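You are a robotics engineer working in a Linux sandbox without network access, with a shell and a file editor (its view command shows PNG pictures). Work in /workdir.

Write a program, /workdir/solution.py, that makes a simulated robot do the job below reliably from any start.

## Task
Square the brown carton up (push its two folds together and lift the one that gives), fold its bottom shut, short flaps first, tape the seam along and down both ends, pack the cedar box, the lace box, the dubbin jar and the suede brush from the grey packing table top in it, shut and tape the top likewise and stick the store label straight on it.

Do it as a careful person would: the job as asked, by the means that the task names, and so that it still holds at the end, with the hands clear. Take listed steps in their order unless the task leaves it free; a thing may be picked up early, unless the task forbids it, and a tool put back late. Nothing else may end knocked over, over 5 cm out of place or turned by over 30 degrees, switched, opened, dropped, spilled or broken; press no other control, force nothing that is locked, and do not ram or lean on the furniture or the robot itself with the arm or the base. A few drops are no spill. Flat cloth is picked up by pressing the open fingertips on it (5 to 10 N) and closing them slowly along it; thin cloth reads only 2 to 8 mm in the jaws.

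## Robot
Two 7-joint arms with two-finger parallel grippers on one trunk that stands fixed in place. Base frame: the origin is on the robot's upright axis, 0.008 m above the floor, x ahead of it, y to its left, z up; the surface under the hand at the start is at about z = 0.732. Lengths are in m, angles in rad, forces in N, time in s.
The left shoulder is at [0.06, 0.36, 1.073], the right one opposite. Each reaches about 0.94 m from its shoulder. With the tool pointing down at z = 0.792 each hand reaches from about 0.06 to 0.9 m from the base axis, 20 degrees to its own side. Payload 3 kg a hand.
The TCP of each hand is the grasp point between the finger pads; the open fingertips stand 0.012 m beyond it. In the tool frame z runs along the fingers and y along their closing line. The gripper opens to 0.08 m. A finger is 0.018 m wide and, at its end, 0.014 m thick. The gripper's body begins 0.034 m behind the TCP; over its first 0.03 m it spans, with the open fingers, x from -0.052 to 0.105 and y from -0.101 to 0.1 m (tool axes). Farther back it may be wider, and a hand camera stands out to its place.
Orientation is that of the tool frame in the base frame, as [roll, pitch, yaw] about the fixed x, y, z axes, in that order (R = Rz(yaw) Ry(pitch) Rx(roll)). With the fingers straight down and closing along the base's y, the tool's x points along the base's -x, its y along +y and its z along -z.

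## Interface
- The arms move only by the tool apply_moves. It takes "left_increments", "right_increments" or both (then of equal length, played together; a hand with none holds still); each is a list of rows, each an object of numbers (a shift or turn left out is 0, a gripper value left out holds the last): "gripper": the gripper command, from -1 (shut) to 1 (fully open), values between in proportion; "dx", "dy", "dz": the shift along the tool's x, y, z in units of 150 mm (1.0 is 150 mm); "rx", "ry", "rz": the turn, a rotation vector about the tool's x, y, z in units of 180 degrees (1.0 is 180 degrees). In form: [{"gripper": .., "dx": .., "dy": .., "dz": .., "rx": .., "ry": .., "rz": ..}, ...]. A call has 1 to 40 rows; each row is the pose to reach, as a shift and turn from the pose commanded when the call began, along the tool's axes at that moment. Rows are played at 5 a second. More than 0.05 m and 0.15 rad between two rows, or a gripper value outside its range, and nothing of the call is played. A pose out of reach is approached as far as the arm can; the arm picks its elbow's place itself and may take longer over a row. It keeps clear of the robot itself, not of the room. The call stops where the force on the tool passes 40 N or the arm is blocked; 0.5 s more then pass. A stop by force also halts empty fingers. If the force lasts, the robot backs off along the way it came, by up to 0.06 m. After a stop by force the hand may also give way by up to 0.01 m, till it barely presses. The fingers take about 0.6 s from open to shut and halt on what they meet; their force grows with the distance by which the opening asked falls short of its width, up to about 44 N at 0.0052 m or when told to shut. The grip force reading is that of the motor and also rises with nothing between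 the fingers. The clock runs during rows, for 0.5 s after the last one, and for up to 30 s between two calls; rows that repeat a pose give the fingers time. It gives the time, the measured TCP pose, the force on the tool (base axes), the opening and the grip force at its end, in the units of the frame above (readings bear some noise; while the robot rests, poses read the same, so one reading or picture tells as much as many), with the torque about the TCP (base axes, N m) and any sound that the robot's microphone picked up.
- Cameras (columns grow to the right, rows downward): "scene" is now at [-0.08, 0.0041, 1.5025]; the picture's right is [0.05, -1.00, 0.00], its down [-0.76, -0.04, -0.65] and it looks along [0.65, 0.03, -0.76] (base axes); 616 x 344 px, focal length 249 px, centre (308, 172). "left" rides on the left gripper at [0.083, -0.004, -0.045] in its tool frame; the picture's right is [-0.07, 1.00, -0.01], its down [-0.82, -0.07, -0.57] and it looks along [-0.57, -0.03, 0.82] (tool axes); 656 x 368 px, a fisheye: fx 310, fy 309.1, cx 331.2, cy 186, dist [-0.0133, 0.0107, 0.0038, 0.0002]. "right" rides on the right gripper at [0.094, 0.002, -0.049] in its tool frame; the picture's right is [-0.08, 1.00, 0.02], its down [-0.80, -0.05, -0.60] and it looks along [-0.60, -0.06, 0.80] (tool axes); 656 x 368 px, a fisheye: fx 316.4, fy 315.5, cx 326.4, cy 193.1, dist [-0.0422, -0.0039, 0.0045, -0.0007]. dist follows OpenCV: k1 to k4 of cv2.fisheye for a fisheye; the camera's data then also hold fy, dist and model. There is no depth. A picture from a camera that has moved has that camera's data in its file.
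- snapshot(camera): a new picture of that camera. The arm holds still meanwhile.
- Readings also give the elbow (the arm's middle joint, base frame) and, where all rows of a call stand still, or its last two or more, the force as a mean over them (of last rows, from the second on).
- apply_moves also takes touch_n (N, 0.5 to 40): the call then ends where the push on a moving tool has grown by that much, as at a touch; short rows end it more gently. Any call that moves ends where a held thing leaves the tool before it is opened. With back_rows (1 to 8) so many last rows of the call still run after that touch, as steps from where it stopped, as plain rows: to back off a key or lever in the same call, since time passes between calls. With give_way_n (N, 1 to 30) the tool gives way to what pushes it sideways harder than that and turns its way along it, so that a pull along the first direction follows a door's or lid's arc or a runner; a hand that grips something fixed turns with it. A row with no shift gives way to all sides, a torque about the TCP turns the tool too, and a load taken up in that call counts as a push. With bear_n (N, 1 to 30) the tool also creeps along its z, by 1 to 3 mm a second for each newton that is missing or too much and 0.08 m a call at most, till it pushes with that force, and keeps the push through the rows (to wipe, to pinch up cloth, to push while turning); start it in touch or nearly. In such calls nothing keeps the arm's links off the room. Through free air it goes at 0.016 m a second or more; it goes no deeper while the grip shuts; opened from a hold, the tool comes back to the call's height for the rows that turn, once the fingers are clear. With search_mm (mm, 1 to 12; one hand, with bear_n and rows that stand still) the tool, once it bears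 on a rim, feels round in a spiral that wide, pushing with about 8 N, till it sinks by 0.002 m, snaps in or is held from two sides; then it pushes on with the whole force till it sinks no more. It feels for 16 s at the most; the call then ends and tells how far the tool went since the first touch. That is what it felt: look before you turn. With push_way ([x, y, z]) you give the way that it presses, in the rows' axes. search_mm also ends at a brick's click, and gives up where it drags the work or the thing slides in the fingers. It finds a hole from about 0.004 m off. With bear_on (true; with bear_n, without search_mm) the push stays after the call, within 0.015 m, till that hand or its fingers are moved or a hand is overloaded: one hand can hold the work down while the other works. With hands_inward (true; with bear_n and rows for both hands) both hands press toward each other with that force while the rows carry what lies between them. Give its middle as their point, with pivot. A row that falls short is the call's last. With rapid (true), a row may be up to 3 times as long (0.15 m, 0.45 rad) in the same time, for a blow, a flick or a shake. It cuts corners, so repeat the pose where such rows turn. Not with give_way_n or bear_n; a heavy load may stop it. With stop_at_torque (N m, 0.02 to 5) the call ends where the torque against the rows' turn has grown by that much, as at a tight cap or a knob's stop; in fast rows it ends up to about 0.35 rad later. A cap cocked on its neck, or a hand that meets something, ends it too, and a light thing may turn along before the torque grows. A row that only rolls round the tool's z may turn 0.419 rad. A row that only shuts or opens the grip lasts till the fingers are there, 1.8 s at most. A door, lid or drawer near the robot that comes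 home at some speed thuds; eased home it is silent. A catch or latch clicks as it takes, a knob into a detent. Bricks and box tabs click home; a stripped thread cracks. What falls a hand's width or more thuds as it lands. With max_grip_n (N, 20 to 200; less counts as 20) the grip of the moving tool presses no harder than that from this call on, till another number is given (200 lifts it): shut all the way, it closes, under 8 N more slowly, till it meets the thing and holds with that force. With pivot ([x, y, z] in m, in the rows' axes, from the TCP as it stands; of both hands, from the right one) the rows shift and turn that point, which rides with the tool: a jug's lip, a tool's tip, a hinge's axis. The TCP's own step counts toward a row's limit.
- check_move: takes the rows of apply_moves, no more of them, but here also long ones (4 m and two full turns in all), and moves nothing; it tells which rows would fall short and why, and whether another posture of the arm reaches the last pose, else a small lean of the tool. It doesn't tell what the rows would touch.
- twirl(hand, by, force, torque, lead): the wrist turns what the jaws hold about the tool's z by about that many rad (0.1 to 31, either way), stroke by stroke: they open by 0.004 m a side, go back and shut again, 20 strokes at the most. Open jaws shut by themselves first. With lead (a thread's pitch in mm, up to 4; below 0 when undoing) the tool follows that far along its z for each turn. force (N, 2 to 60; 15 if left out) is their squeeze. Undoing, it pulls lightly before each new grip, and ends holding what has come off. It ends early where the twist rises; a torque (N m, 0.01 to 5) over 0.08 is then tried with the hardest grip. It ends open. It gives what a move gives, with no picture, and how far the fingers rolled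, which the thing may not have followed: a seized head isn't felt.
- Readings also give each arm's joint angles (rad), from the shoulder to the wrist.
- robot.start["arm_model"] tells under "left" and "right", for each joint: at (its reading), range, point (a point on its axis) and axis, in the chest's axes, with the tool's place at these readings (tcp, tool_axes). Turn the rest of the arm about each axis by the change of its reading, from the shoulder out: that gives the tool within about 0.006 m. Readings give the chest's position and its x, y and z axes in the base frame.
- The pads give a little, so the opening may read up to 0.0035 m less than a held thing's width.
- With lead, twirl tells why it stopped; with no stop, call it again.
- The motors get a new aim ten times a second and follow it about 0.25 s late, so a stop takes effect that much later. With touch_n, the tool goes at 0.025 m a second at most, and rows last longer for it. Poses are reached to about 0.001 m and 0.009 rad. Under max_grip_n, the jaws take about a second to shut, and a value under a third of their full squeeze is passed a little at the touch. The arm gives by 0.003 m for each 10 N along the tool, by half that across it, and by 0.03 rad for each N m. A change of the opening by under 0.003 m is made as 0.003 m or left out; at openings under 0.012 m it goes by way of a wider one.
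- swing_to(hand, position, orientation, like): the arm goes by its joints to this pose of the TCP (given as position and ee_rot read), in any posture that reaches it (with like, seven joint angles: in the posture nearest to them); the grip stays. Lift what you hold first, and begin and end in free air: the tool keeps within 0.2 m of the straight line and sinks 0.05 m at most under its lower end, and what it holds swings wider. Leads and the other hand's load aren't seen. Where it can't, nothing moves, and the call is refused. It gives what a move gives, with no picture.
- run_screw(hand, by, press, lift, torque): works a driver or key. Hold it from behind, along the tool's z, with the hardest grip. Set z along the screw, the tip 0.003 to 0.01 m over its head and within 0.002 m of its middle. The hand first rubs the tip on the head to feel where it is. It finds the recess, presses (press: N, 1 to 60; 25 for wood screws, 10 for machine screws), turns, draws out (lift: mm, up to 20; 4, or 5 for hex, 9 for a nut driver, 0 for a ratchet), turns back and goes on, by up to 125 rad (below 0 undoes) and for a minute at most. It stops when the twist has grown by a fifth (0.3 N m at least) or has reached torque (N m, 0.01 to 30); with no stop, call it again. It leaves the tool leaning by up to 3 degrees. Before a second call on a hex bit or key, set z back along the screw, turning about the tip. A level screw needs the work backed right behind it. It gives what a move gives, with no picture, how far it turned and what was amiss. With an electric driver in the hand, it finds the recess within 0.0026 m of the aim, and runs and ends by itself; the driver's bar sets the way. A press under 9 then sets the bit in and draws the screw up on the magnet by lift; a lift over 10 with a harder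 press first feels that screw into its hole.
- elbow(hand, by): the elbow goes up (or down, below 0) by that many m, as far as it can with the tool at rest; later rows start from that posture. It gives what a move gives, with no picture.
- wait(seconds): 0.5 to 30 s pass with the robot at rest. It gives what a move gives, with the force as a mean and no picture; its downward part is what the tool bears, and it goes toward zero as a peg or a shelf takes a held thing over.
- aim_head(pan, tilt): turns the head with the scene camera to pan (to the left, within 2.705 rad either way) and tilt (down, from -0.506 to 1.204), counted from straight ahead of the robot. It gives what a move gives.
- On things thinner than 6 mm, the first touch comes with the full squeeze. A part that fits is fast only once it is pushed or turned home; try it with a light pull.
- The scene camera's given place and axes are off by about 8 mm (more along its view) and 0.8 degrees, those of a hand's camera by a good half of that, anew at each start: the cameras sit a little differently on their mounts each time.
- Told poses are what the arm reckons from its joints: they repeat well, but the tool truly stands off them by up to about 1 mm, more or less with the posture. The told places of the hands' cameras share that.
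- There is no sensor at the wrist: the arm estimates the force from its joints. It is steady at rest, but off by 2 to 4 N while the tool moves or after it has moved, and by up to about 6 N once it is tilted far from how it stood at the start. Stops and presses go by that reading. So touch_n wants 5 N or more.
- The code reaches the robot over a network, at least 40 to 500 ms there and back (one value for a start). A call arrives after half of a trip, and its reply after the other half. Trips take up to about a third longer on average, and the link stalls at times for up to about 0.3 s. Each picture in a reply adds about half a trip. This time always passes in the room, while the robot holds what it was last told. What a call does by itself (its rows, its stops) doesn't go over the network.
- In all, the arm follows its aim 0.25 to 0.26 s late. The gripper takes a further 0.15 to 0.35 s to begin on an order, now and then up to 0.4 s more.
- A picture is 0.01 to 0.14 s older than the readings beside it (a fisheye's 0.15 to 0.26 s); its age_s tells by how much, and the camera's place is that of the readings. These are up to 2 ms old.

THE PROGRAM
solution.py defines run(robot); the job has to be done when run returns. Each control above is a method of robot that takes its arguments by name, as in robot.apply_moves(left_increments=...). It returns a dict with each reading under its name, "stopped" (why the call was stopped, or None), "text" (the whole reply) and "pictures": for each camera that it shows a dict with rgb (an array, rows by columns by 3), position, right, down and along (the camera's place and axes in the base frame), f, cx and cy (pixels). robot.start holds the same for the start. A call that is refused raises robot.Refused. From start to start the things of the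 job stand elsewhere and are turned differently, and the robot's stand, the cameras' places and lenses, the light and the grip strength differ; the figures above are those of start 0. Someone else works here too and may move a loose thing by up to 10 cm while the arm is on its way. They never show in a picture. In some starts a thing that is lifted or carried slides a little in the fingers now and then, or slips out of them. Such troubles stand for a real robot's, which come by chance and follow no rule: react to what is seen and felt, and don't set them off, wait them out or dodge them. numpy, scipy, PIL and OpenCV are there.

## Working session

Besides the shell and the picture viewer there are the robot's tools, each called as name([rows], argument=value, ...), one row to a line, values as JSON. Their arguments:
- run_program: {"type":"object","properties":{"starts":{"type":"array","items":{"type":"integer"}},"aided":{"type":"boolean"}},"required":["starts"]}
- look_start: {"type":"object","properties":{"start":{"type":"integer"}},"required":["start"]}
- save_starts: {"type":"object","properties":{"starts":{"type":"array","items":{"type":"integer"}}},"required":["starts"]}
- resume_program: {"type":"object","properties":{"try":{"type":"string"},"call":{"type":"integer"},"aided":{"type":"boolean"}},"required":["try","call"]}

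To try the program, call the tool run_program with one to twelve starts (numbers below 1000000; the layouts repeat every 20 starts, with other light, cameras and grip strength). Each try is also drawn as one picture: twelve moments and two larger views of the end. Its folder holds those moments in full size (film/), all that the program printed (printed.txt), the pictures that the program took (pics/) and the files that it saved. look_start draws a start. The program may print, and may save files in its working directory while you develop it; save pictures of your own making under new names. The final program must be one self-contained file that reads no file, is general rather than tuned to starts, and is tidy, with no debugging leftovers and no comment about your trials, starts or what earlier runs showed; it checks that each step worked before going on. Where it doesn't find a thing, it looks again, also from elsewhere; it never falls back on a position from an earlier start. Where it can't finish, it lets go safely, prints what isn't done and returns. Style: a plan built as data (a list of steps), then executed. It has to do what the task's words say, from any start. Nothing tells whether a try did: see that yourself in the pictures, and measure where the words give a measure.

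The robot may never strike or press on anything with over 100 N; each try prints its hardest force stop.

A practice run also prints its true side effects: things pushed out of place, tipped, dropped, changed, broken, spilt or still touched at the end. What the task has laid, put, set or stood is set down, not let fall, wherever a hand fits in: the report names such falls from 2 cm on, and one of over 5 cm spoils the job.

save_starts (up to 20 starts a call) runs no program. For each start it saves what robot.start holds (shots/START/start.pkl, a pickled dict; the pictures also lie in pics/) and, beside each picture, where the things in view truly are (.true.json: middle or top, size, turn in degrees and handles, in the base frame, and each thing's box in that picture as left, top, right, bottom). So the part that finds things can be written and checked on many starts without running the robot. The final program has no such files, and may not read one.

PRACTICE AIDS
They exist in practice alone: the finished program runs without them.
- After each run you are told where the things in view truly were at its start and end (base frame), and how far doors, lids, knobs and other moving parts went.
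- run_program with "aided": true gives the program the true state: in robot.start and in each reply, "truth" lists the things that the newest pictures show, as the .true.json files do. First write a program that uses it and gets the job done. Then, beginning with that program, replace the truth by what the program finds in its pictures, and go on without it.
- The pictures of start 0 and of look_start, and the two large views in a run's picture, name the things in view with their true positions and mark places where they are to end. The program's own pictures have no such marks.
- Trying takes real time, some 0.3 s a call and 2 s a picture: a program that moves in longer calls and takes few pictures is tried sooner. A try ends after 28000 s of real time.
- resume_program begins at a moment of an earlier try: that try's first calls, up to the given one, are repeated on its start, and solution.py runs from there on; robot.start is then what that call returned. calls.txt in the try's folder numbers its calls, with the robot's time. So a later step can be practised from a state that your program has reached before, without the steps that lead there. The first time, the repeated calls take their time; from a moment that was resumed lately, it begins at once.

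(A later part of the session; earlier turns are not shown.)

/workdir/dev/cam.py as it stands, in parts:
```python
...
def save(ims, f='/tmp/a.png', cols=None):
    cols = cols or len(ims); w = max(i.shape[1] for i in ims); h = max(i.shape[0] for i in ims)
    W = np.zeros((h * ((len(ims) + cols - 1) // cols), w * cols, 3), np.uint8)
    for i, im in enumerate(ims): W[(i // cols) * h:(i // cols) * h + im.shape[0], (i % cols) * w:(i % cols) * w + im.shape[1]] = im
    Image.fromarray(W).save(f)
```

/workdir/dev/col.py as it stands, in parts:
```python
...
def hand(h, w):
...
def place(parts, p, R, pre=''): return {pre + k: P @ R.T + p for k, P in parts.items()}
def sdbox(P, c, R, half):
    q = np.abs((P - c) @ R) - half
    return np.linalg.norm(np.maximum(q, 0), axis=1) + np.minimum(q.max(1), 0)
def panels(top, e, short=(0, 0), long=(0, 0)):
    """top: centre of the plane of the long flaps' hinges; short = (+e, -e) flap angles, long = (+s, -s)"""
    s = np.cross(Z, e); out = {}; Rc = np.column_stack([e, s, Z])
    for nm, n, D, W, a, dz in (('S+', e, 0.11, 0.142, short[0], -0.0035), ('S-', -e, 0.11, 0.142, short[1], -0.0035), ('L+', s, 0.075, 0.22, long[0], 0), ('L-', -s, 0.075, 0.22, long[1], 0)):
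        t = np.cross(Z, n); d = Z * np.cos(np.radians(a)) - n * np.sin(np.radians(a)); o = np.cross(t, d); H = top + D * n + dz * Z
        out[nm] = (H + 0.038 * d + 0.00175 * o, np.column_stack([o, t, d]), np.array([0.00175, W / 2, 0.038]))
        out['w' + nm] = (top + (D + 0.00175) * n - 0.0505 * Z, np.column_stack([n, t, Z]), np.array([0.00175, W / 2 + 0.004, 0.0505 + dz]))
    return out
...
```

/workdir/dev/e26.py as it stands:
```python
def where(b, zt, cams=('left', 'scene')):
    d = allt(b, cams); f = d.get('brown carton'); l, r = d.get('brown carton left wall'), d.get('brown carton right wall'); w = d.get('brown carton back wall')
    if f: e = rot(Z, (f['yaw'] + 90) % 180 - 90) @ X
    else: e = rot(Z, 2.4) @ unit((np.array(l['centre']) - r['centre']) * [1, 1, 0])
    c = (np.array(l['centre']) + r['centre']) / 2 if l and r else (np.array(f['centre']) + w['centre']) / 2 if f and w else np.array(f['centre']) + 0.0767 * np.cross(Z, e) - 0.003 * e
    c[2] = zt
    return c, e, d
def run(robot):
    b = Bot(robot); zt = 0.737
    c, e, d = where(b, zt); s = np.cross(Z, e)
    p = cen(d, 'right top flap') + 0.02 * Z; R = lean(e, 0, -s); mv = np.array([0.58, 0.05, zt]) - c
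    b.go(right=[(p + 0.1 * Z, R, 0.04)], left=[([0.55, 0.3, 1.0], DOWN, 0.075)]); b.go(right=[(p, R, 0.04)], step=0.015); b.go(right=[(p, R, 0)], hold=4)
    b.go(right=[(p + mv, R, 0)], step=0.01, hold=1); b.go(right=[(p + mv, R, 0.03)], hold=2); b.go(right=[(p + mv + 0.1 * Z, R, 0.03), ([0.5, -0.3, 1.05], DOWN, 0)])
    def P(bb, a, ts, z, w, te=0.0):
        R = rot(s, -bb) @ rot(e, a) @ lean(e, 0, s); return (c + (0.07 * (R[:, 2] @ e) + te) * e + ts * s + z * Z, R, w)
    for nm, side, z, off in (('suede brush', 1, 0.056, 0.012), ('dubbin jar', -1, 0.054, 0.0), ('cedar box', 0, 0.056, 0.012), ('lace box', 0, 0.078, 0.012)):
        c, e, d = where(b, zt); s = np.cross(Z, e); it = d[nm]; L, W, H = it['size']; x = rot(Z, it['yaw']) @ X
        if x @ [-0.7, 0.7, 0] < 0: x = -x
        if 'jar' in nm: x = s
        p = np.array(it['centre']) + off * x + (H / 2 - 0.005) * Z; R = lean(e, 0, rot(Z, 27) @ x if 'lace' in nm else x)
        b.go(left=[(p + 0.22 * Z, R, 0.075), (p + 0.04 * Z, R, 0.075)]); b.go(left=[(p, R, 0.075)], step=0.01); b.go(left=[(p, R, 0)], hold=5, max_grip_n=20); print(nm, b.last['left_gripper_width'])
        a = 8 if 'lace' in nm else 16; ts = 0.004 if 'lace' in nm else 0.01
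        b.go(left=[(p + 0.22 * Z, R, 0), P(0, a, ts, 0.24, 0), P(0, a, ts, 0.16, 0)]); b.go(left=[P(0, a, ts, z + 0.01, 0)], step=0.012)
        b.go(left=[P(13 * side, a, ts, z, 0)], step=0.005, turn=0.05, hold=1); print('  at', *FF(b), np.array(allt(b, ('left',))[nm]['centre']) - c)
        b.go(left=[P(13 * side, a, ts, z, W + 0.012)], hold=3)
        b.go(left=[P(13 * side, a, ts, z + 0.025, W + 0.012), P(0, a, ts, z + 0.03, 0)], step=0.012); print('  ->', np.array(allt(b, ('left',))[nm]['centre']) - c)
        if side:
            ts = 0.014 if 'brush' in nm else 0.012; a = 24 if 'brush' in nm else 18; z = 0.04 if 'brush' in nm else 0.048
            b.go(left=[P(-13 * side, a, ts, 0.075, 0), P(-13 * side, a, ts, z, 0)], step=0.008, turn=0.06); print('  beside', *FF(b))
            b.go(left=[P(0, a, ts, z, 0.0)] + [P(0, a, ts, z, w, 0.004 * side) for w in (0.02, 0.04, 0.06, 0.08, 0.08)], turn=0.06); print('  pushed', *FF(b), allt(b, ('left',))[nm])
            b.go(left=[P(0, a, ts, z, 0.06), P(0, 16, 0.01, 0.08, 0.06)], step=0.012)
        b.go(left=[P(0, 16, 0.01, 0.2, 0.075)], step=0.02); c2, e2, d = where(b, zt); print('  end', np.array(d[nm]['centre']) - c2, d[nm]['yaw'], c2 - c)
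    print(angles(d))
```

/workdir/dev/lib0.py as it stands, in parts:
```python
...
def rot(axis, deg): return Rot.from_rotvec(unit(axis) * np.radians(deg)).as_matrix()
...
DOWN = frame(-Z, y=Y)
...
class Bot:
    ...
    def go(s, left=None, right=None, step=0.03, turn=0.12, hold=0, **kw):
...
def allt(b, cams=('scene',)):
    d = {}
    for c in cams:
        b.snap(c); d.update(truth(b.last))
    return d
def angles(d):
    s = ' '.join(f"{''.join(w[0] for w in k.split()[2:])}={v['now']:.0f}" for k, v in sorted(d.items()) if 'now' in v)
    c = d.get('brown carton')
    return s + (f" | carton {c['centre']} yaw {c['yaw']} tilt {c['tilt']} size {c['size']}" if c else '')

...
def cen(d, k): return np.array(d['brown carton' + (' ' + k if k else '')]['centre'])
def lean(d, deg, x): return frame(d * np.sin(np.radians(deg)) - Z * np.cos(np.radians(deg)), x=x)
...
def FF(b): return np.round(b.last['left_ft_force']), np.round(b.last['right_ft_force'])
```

resume_program(try="036_start14", call=201, aided=true)

```text
start 14: the program crashed; ended at 374 s after 16 calls; force stops 0; side effects: kit brush is still touched; kit carton right top is still touched; kit carton front top is still touched; picture: runs/045_start14/film.png
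truly, at the start (base frame, m): brown carton middle [0.674, 0.004, 0.739], turned -76.0 degrees; cedar box middle [0.731, 0.35, 0.755], turned 171.0 degrees; brown carton inside top [0.631, -0.007, 0.815], turned -76.0 degrees; lace box middle [0.765, 0.243, 0.75], turned 123.0 degrees; dubbin jar middle [0.424, 0.099, 0.759], turned -125.0 degrees; suede brush middle [0.583, 0.23, 0.753], turned -171.0 degrees; store label middle [0.383, -0.528, 0.812], turned -118.0 degrees; brown carton back bottom flap middle [0.624, -0.163, 0.748], turned to 0.0 degrees (shut 90.0, open 0.0); red tape gun middle [0.55, -0.37, 0.766], turned -44.0 degrees; brown carton back wall middle [0.71, -0.142, 0.748], turned to 178.0 degrees (shut 90.0, open 0.0); brown carton left bottom flap middle [0.583, 0.017, 0.745], turned to 0.0 degrees (shut 90.0, open 0.0); brown carton left wall middle [0.666, 0.038, 0.745], turned to 2.0 degrees (shut 90.0, open 0.0); brown carton front bottom flap middle [0.588, -0.018, 0.739], turned to 0.0 degrees (shut 90.0, open 0.0); brown carton left top flap middle [0.748, 0.058, 0.745], turned to 0.0 degrees (shut 90.0, open 0.0); brown carton back top flap middle [0.797, -0.12, 0.748], turned to 0.0 degrees (shut 90.0, open 0.0); brown carton front top flap middle [0.76, 0.025, 0.739], turned to 0.0 degrees (shut 90.0, open 0.0)
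truly, at the end (base frame, m): brown carton middle [0.573, -0.055, 0.875], turned 176.0 degrees; cedar box middle [0.731, 0.35, 0.755], turned 171.0 degrees; brown carton inside top [0.575, -0.025, 0.792], turned 176.0 degrees; lace box middle [0.765, 0.243, 0.75], turned 123.0 degrees; dubbin jar middle [0.424, 0.099, 0.759], turned -125.0 degrees; suede brush middle [0.585, 0.052, 0.796], turned 88.0 degrees; store label middle [0.383, -0.528, 0.812], turned -118.0 degrees; brown carton back wall middle [0.575, 0.063, 0.777], turned to 92.4 degrees (shut 90.0, open 0.0); brown carton back top flap middle [0.58, 0.133, 0.814], turned to -52.9 degrees (shut 90.0, open 0.0); brown carton left bottom flap middle [0.645, -0.032, 0.791], turned to 89.8 degrees (shut 90.0, open 0.0); brown carton front bottom flap middle [0.573, -0.058, 0.811], turned to 90.2 degrees (shut 90.0, open 0.0); brown carton right bottom flap middle [0.498, -0.02, 0.789], turned to 89.9 degrees (shut 90.0, open 0.0); brown carton left wall middle [0.686, -0.004, 0.826], turned to 87.6 degrees (shut 90.0, open 0.0); brown carton right wall middle [0.462, 0.012, 0.826], turned to 87.6 degrees (shut 90.0, open 0.0); brown carton left top flap middle [0.689, 0.05, 0.891], turned to 0.0 degrees (shut 90.0, open 0.0); brown carton right top flap middle [0.466, 0.066, 0.891], turned to 0.2 degrees (shut 90.0, open 0.0)
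truly, parts that move: brown carton back bottom flap turns from 90 (shut) to 0 (open) degrees: 0 at the start, 0 to 90.2 on the way, 90.2 at the end; brown carton back wall turns from 90 (shut) to 0 (open) degrees: 178 at the start, 92.4 to 178 on the way, 92.4 at the end; brown carton left bottom flap turns from 90 (shut) to 0 (open) degrees: 0 at the start, 0 to 89.9 on the way, 89.8 at the end; brown carton left wall turns from 90 (shut) to 0 (open) degrees: 2 at the start, 2 to 87.6 on the way, 87.6 at the end; brown carton front bottom flap turns from 90 (shut) to 0 (open) degrees: 0 at the start, 0 to 90.2 on the way, 90.2 at the end; brown carton left top flap turns from 90 (shut) to 0 (open) degrees: 0 at the start, 0 to 0 on the way, 0 at the end; brown carton back top flap turns from 90 (shut) to 0 (open) degrees: 0 at the start, -54.3 to 0 on the way, -52.9 at the end; brown carton front top flap turns from 90 (shut) to 0 (open) degrees: 0 at the start, -53 to 0 on the way, -51.9 at the end
suede brush 0.0357
  !! left stopped stopped in row 2 (left hand): the arm was blocked (forearm on something outside); the comm err [-0.0097 -0.0021  0.019 ] 0.197 
Traceback (most recent call last):
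  File "solution.py", line 135, in run
    b.go(left=[P(13 * side, a, ts, z, 0)], step=0.005, turn=0.05, hold=1); print('  at', *FF(b), np.array(allt(b, ('left',))[nm]['centre']) - c)
    ~~~~^^^^^^^^^^^^^^^^^^^^^^^^^^^^^^^^^^^^^^^^^^^^^^^^^^^^^^^^^^^^^^^^^
  File "solution.py", line 63, in go
    if o['stopped'] and 'touch_n' not in kw and s.strict: raise Stop()
                                                          ^^^^^^^^^^^^
<run_path>.Stop
```

```bash
cd /workdir/runs/045_start14; tail -8 calls.txt; ls film; python3 -c "
from PIL import Image
import glob
fs=sorted(glob.glob('film/*.png'))[-6:]
ims=[Image.open(f).convert('RGB') for f in fs]; print(ims[0].size)
w,h=ims[0].size
W=Image.new('RGB',(3*600,2*520))
for i,im in enumerate(ims): W.paste(im.crop((int(w*.3),int(h*.15),int(w*.3)+int(w*.32),int(h*.15)+int(w*.32*520/600))).resize((600,520),Image.LANCZOS),((i%3)*600,(i//3)*520))
W.save('/tmp/a.png')"
```

```text
210 357.0 s snapshot
211 357.1 s snapshot
212 359.6 s apply_moves
213 361.0 s apply_moves
214 365.2 s apply_moves
215 371.0 s apply_moves
216 373.2 s apply_moves
217 374.1 s apply_moves
00_338s.png
01_338s.png
02_342s.png
03_342s.png
04_342s.png
05_342s.png
06_357s.png
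07_357s.png
08_357s.png
09_357s.png
10_374s.png
11_374s.png
(640, 400)
```

View /tmp/a.png

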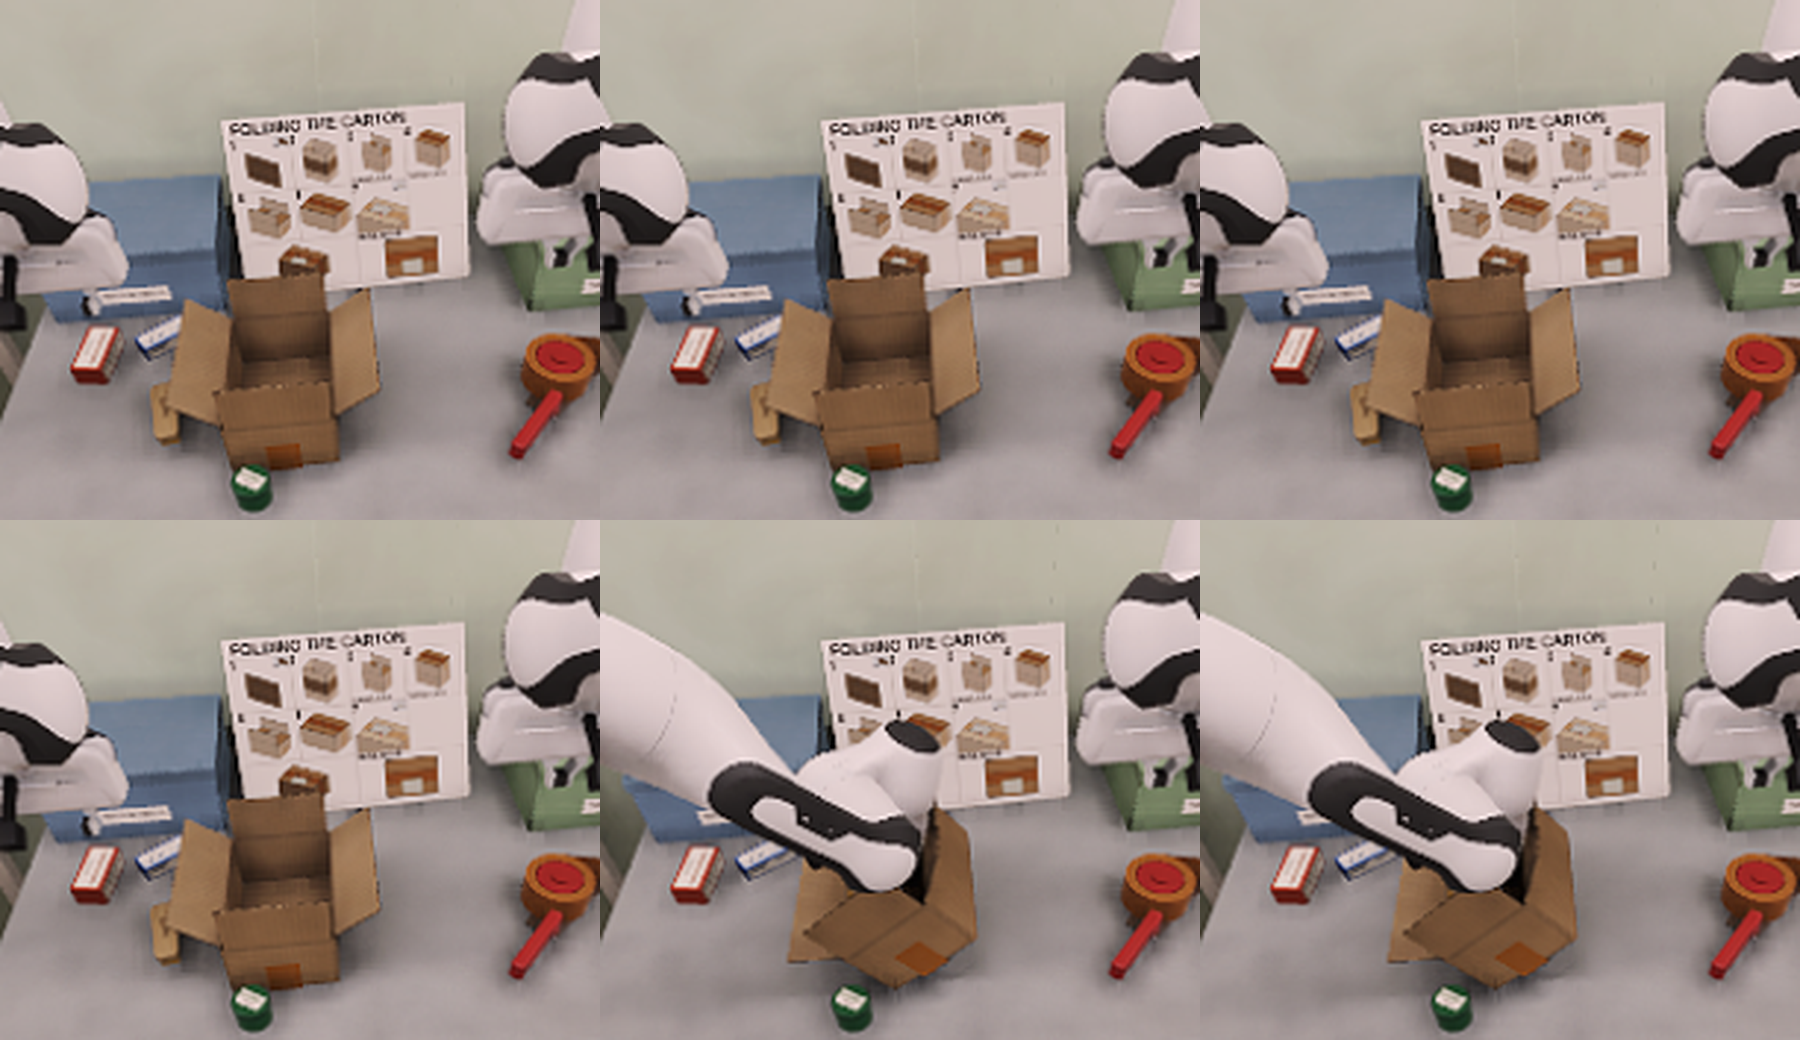

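```bash
cd /workdir/dev
python3 - <<'E'
s=open('e26.py').read()
s=s.replace("mv = np.array([0.58, 0.05, zt]) - c","mv = np.array([0.56, -0.025, zt]) - c; j = np.array([0.424, 0.099, 0.776]); k = np.array([0.42, 0.3, 0.776])\n    b.go(left=[(j + 0.22 * Z, DOWN, 0.075), (j + 0.04 * Z, DOWN, 0.075)]); b.go(left=[(j, DOWN, 0.075)], step=0.01); b.go(left=[(j, DOWN, 0)], hold=5, max_grip_n=20); b.go(left=[(j + 0.01 * Z, DOWN, 0), (k + 0.01 * Z, DOWN, 0)]); b.go(left=[(k, DOWN, 0)], step=0.003); b.go(left=[(k, DOWN, 0.075)], hold=2); b.go(left=[(k + 0.2 * Z, DOWN, 0.075)])")
s=s.replace("a = 8 if 'lace'","c2, e2, _ = where(b, zt); print('  moved', c2 - c); a = 8 if 'lace'")
open('e26.py','w').write(s)
E
cat lib0.py e26.py > ../solution.py
```

```text
(no output)
```

resume_program(try="036_start14", call=201, aided=true)

```text
start 14: the program crashed; ended at 383 s after 23 calls; force stops 0; side effects: none; picture: runs/046_start14/film.png
truly, at the start (base frame, m): brown carton middle [0.674, 0.004, 0.739], turned -76.0 degrees; cedar box middle [0.731, 0.35, 0.755], turned 171.0 degrees; brown carton inside top [0.631, -0.007, 0.815], turned -76.0 degrees; lace box middle [0.765, 0.243, 0.75], turned 123.0 degrees; dubbin jar middle [0.424, 0.099, 0.759], turned -125.0 degrees; suede brush middle [0.583, 0.23, 0.753], turned -171.0 degrees; store label middle [0.383, -0.528, 0.812], turned -118.0 degrees; brown carton back bottom flap middle [0.624, -0.163, 0.748], turned to 0.0 degrees (shut 90.0, open 0.0); red tape gun middle [0.55, -0.37, 0.766], turned -44.0 degrees; brown carton back wall middle [0.71, -0.142, 0.748], turned to 178.0 degrees (shut 90.0, open 0.0); brown carton left bottom flap middle [0.583, 0.017, 0.745], turned to 0.0 degrees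 (shut 90.0, open 0.0); brown carton left wall middle [0.666, 0.038, 0.745], turned to 2.0 degrees (shut 90.0, open 0.0); brown carton front bottom flap middle [0.588, -0.018, 0.739], turned to 0.0 degrees (shut 90.0, open 0.0); brown carton left top flap middle [0.748, 0.058, 0.745], turned to 0.0 degrees (shut 90.0, open 0.0); brown carton back top flap middle [0.797, -0.12, 0.748], turned to 0.0 degrees (shut 90.0, open 0.0); brown carton front top flap middle [0.76, 0.025, 0.739], turned to 0.0 degrees (shut 90.0, open 0.0)
truly, at the end (base frame, m): brown carton middle [0.558, -0.107, 0.789], turned 177.0 degrees; cedar box middle [0.731, 0.35, 0.755], turned 171.0 degrees; brown carton inside top [0.563, -0.031, 0.745], turned 177.0 degrees; lace box middle [0.765, 0.243, 0.75], turned 123.0 degrees; dubbin jar middle [0.42, 0.3, 0.759], turned -125.0 degrees; suede brush middle [0.584, 0.165, 0.753], turned -145.0 degrees; store label middle [0.383, -0.528, 0.812], turned -118.0 degrees; brown carton back top flap middle [0.563, 0.077, 0.863], turned to -52.8 degrees (shut 90.0, open 0.0); brown carton back wall middle [0.561, 0.046, 0.789], turned to 92.4 degrees (shut 90.0, open 0.0); brown carton right top flap middle [0.448, -0.024, 0.874], turned to 0.1 degrees (shut 90.0, open 0.0); brown carton left top flap middle [0.672, -0.037, 0.874], turned to -0.0 degrees (shut 90.0, open 0.0); brown carton front top flap middle [0.556, -0.138, 0.863], turned to -52.9 degrees (shut 90.0, open 0.0); brown carton back bottom flap middle [0.559, 0.008, 0.739], turned to 90.2 degrees (shut 90.0, open 0.0); brown carton right wall middle [0.448, -0.024, 0.789], turned to 87.6 degrees (shut 90.0, open 0.0); brown carton left wall middle [0.672, -0.037, 0.789], turned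 to 87.6 degrees (shut 90.0, open 0.0); red tape gun middle [0.551, -0.37, 0.766], turned -44.0 degrees
truly, parts that move: brown carton back bottom flap turns from 90 (shut) to 0 (open) degrees: 0 at the start, 0 to 90.2 on the way, 90.2 at the end; brown carton back wall turns from 90 (shut) to 0 (open) degrees: 178 at the start, 92.4 to 178 on the way, 92.4 at the end; brown carton left bottom flap turns from 90 (shut) to 0 (open) degrees: 0 at the start, 0 to 89.9 on the way, 89.9 at the end; brown carton left wall turns from 90 (shut) to 0 (open) degrees: 2 at the start, 2 to 87.6 on the way, 87.6 at the end; brown carton front bottom flap turns from 90 (shut) to 0 (open) degrees: 0 at the start, 0 to 90.2 on the way, 90.2 at the end; brown carton left top flap turns from 90 (shut) to 0 (open) degrees: 0 at the start, 0 to 0 on the way, -0 at the end; brown carton back top flap turns from 90 (shut) to 0 (open) degrees: 0 at the start, -52.9 to 0 on the way, -52.8 at the end; brown carton front top flap turns from 90 (shut) to 0 (open) degrees: 0 at the start, -53 to 0 on the way, -52.9 at the end
suede brush 0.0357
  moved [0.0005 0.     0.    ]
  !! left stopped stopped in row 12 (left hand): the held thing left the tool; the commanded pose is now the err [0.0087 0.1881 0.0858] 1.367 
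Traceback (most recent call last):
  File "solution.py", line 135, in run
    b.go(left=[(p + 0.22 * Z, R, 0), P(0, a, ts, 0.24, 0), P(0, a, ts, 0.16, 0)]); b.go(left=[P(0, a, ts, z + 0.01, 0)], step=0.012)
    ~~~~^^^^^^^^^^^^^^^^^^^^^^^^^^^^^^^^^^^^^^^^^^^^^^^^^^^^^^^^^^^^^^^^^^^^^^^^^
  File "solution.py", line 63, in go
    if o['stopped'] and 'touch_n' not in kw and s.strict: raise Stop()
                                                          ^^^^^^^^^^^^
<run_path>.Stop
```

```bash
cd /workdir/dev; tail -12 ../runs/046_start14/calls.txt; cat > e27.py <<'E'
def run(robot):
    b = Bot(robot); print(b.last['text'][-900:]); print(robot.wait(seconds=3)['text'][-300:])
E
cat lib0.py e27.py > ../solution.py
```

```text
213 363.1 s apply_moves
214 365.5 s apply_moves
215 367.0 s apply_moves
216 371.0 s apply_moves
217 371.1 s snapshot
218 371.1 s snapshot
219 373.7 s apply_moves
220 375.0 s apply_moves
221 379.2 s apply_moves
222 379.3 s snapshot
223 379.4 s snapshot
224 382.6 s apply_moves
```

resume_program(try="046_start14", call=224, aided=true)

```text
start 14: the program ran to its end; ended at 389 s after 1 calls; force stops 0; side effects: kit brush is still touched; picture: runs/047_start14/film.png
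truly, at the start (base frame, m): brown carton middle [0.674, 0.004, 0.739], turned -76.0 degrees; cedar box middle [0.731, 0.35, 0.755], turned 171.0 degrees; brown carton inside top [0.631, -0.007, 0.815], turned -76.0 degrees; lace box middle [0.765, 0.243, 0.75], turned 123.0 degrees; dubbin jar middle [0.424, 0.099, 0.759], turned -125.0 degrees; suede brush middle [0.583, 0.23, 0.753], turned -171.0 degrees; store label middle [0.383, -0.528, 0.812], turned -118.0 degrees; brown carton back bottom flap middle [0.624, -0.163, 0.748], turned to 0.0 degrees (shut 90.0, open 0.0); red tape gun middle [0.55, -0.37, 0.766], turned -44.0 degrees; brown carton back wall middle [0.71, -0.142, 0.748], turned to 178.0 degrees (shut 90.0, open 0.0); brown carton left bottom flap middle [0.583, 0.017, 0.745], turned to 0.0 degrees (shut 90.0, open 0.0); brown carton left wall middle [0.666, 0.038, 0.745], turned to 2.0 degrees (shut 90.0, open 0.0); brown carton front bottom flap middle [0.588, -0.018, 0.739], turned to 0.0 degrees (shut 90.0, open 0.0); brown carton left top flap middle [0.748, 0.058, 0.745], turned to 0.0 degrees (shut 90.0, open 0.0); brown carton back top flap middle [0.797, -0.12, 0.748], turned to 0.0 degrees (shut 90.0, open 0.0); brown carton front top flap middle [0.76, 0.025, 0.739], turned to 0.0 degrees (shut 90.0, open 0.0)
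truly, at the end (base frame, m): brown carton middle [0.558, -0.107, 0.789], turned 177.0 degrees; cedar box middle [0.731, 0.35, 0.755], turned 171.0 degrees; brown carton inside top [0.563, -0.031, 0.745], turned 177.0 degrees; lace box middle [0.765, 0.243, 0.75], turned 123.0 degrees; dubbin jar middle [0.42, 0.3, 0.759], turned -125.0 degrees; suede brush middle [0.56, -0.029, 0.882], turned 87.0 degrees; store label middle [0.383, -0.528, 0.812], turned -118.0 degrees; brown carton back top flap middle [0.563, 0.077, 0.863], turned to -52.8 degrees (shut 90.0, open 0.0); brown carton left top flap middle [0.672, -0.037, 0.874], turned to -0.0 degrees (shut 90.0, open 0.0); brown carton right top flap middle [0.448, -0.024, 0.874], turned to 0.1 degrees (shut 90.0, open 0.0); brown carton front top flap middle [0.556, -0.138, 0.863], turned to -52.9 degrees (shut 90.0, open 0.0); brown carton back wall middle [0.561, 0.046, 0.789], turned to 92.4 degrees (shut 90.0, open 0.0); brown carton left wall middle [0.672, -0.037, 0.789], turned to 87.6 degrees (shut 90.0, open 0.0); brown carton right wall middle [0.448, -0.024, 0.789], turned to 87.6 degrees (shut 90.0, open 0.0); brown carton back bottom flap middle [0.559, 0.008, 0.739], turned to 90.2 degrees (shut 90.0, open 0.0); brown carton front bottom flap middle [0.561, -0.069, 0.739], turned to 90.2 degrees (shut 90.0, open 0.0)
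truly, parts that move: brown carton back bottom flap turns from 90 (shut) to 0 (open) degrees: 0 at the start, 0 to 90.2 on the way, 90.2 at the end; brown carton back wall turns from 90 (shut) to 0 (open) degrees: 178 at the start, 92.4 to 178 on the way, 92.4 at the end; brown carton left bottom flap turns from 90 (shut) to 0 (open) degrees: 0 at the start, 0 to 89.9 on the way, 89.9 at the end; brown carton left wall turns from 90 (shut) to 0 (open) degrees: 2 at the start, 2 to 87.6 on the way, 87.6 at the end; brown carton front bottom flap turns from 90 (shut) to 0 (open) degrees: 0 at the start, 0 to 90.2 on the way, 90.2 at the end; brown carton left top flap turns from 90 (shut) to 0 (open) degrees: 0 at the start, 0 to 0 on the way, -0 at the end; brown carton back top flap turns from 90 (shut) to 0 (open) degrees: 0 at the start, -52.9 to 0 on the way, -52.8 at the end; brown carton front top flap turns from 90 (shut) to 0 (open) degrees: 0 at the start, -53 to 0 on the way, -52.9 at the end
time_s: 385.3
left_position: [0.5608, -0.0205, 0.8972]
left_ee_rot: [3.137, -0.279, 1.52]
left_ft_force: [0.4, -0.8, -1.7]
left_moment: [0.45, 0.03, 0.08]
left_gripper_width: 0.0357
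left_grasp_force: 17.3
left_joint angles: [0.016, 0.733, 0.84, 1.707, -0.789, 1.239, -0.466]
left_elbow: [0.3121, 0.2951, 1.271]
right_position: [0.4999, -0.3, 1.0498]
right_ee_rot: [-3.142, -0.004, -3.137]
right_ft_force: [-0.7, 0.5, 0.2]
right_moment: [0.0, -0.06, -0.05]
right_gripper_width: 0.0
right_grasp_force: 32.0
right_joint angles: [0.003, -0.286, 0.126, 2.438, 0.042, 0.991, 0.098]
right_elbow: [0.0489, -0.3498, 1.3991]
left joints allow a turn about the tool's z of: [3.316, -2.793]
chest position: [-0.0, 0.0001, 1.073]
chest axes: [[1.0, 0.0, 0.0], [0.0, 1.0, 0.0], [0.0, 0.0, 1.0]]
head pan, tilt: [-0.152, 0.862]
.05]
right_gripper_width: 0.0
right_grasp_force: 31.5
right_joint angles: [0.003, -0.286, 0.126, 2.438, 0.042, 0.991, 0.098]
right_elbow: [0.0489, -0.3498, 1.3991]
chest position: [-0.0001, 0.0001, 1.073]
chest axes: [[1.0, 0.0, 0.0], [0.0, 1.0, 0.0], [0.0, 0.0, 1.0]]
head pan, tilt: [-0.152, 0.862]
```

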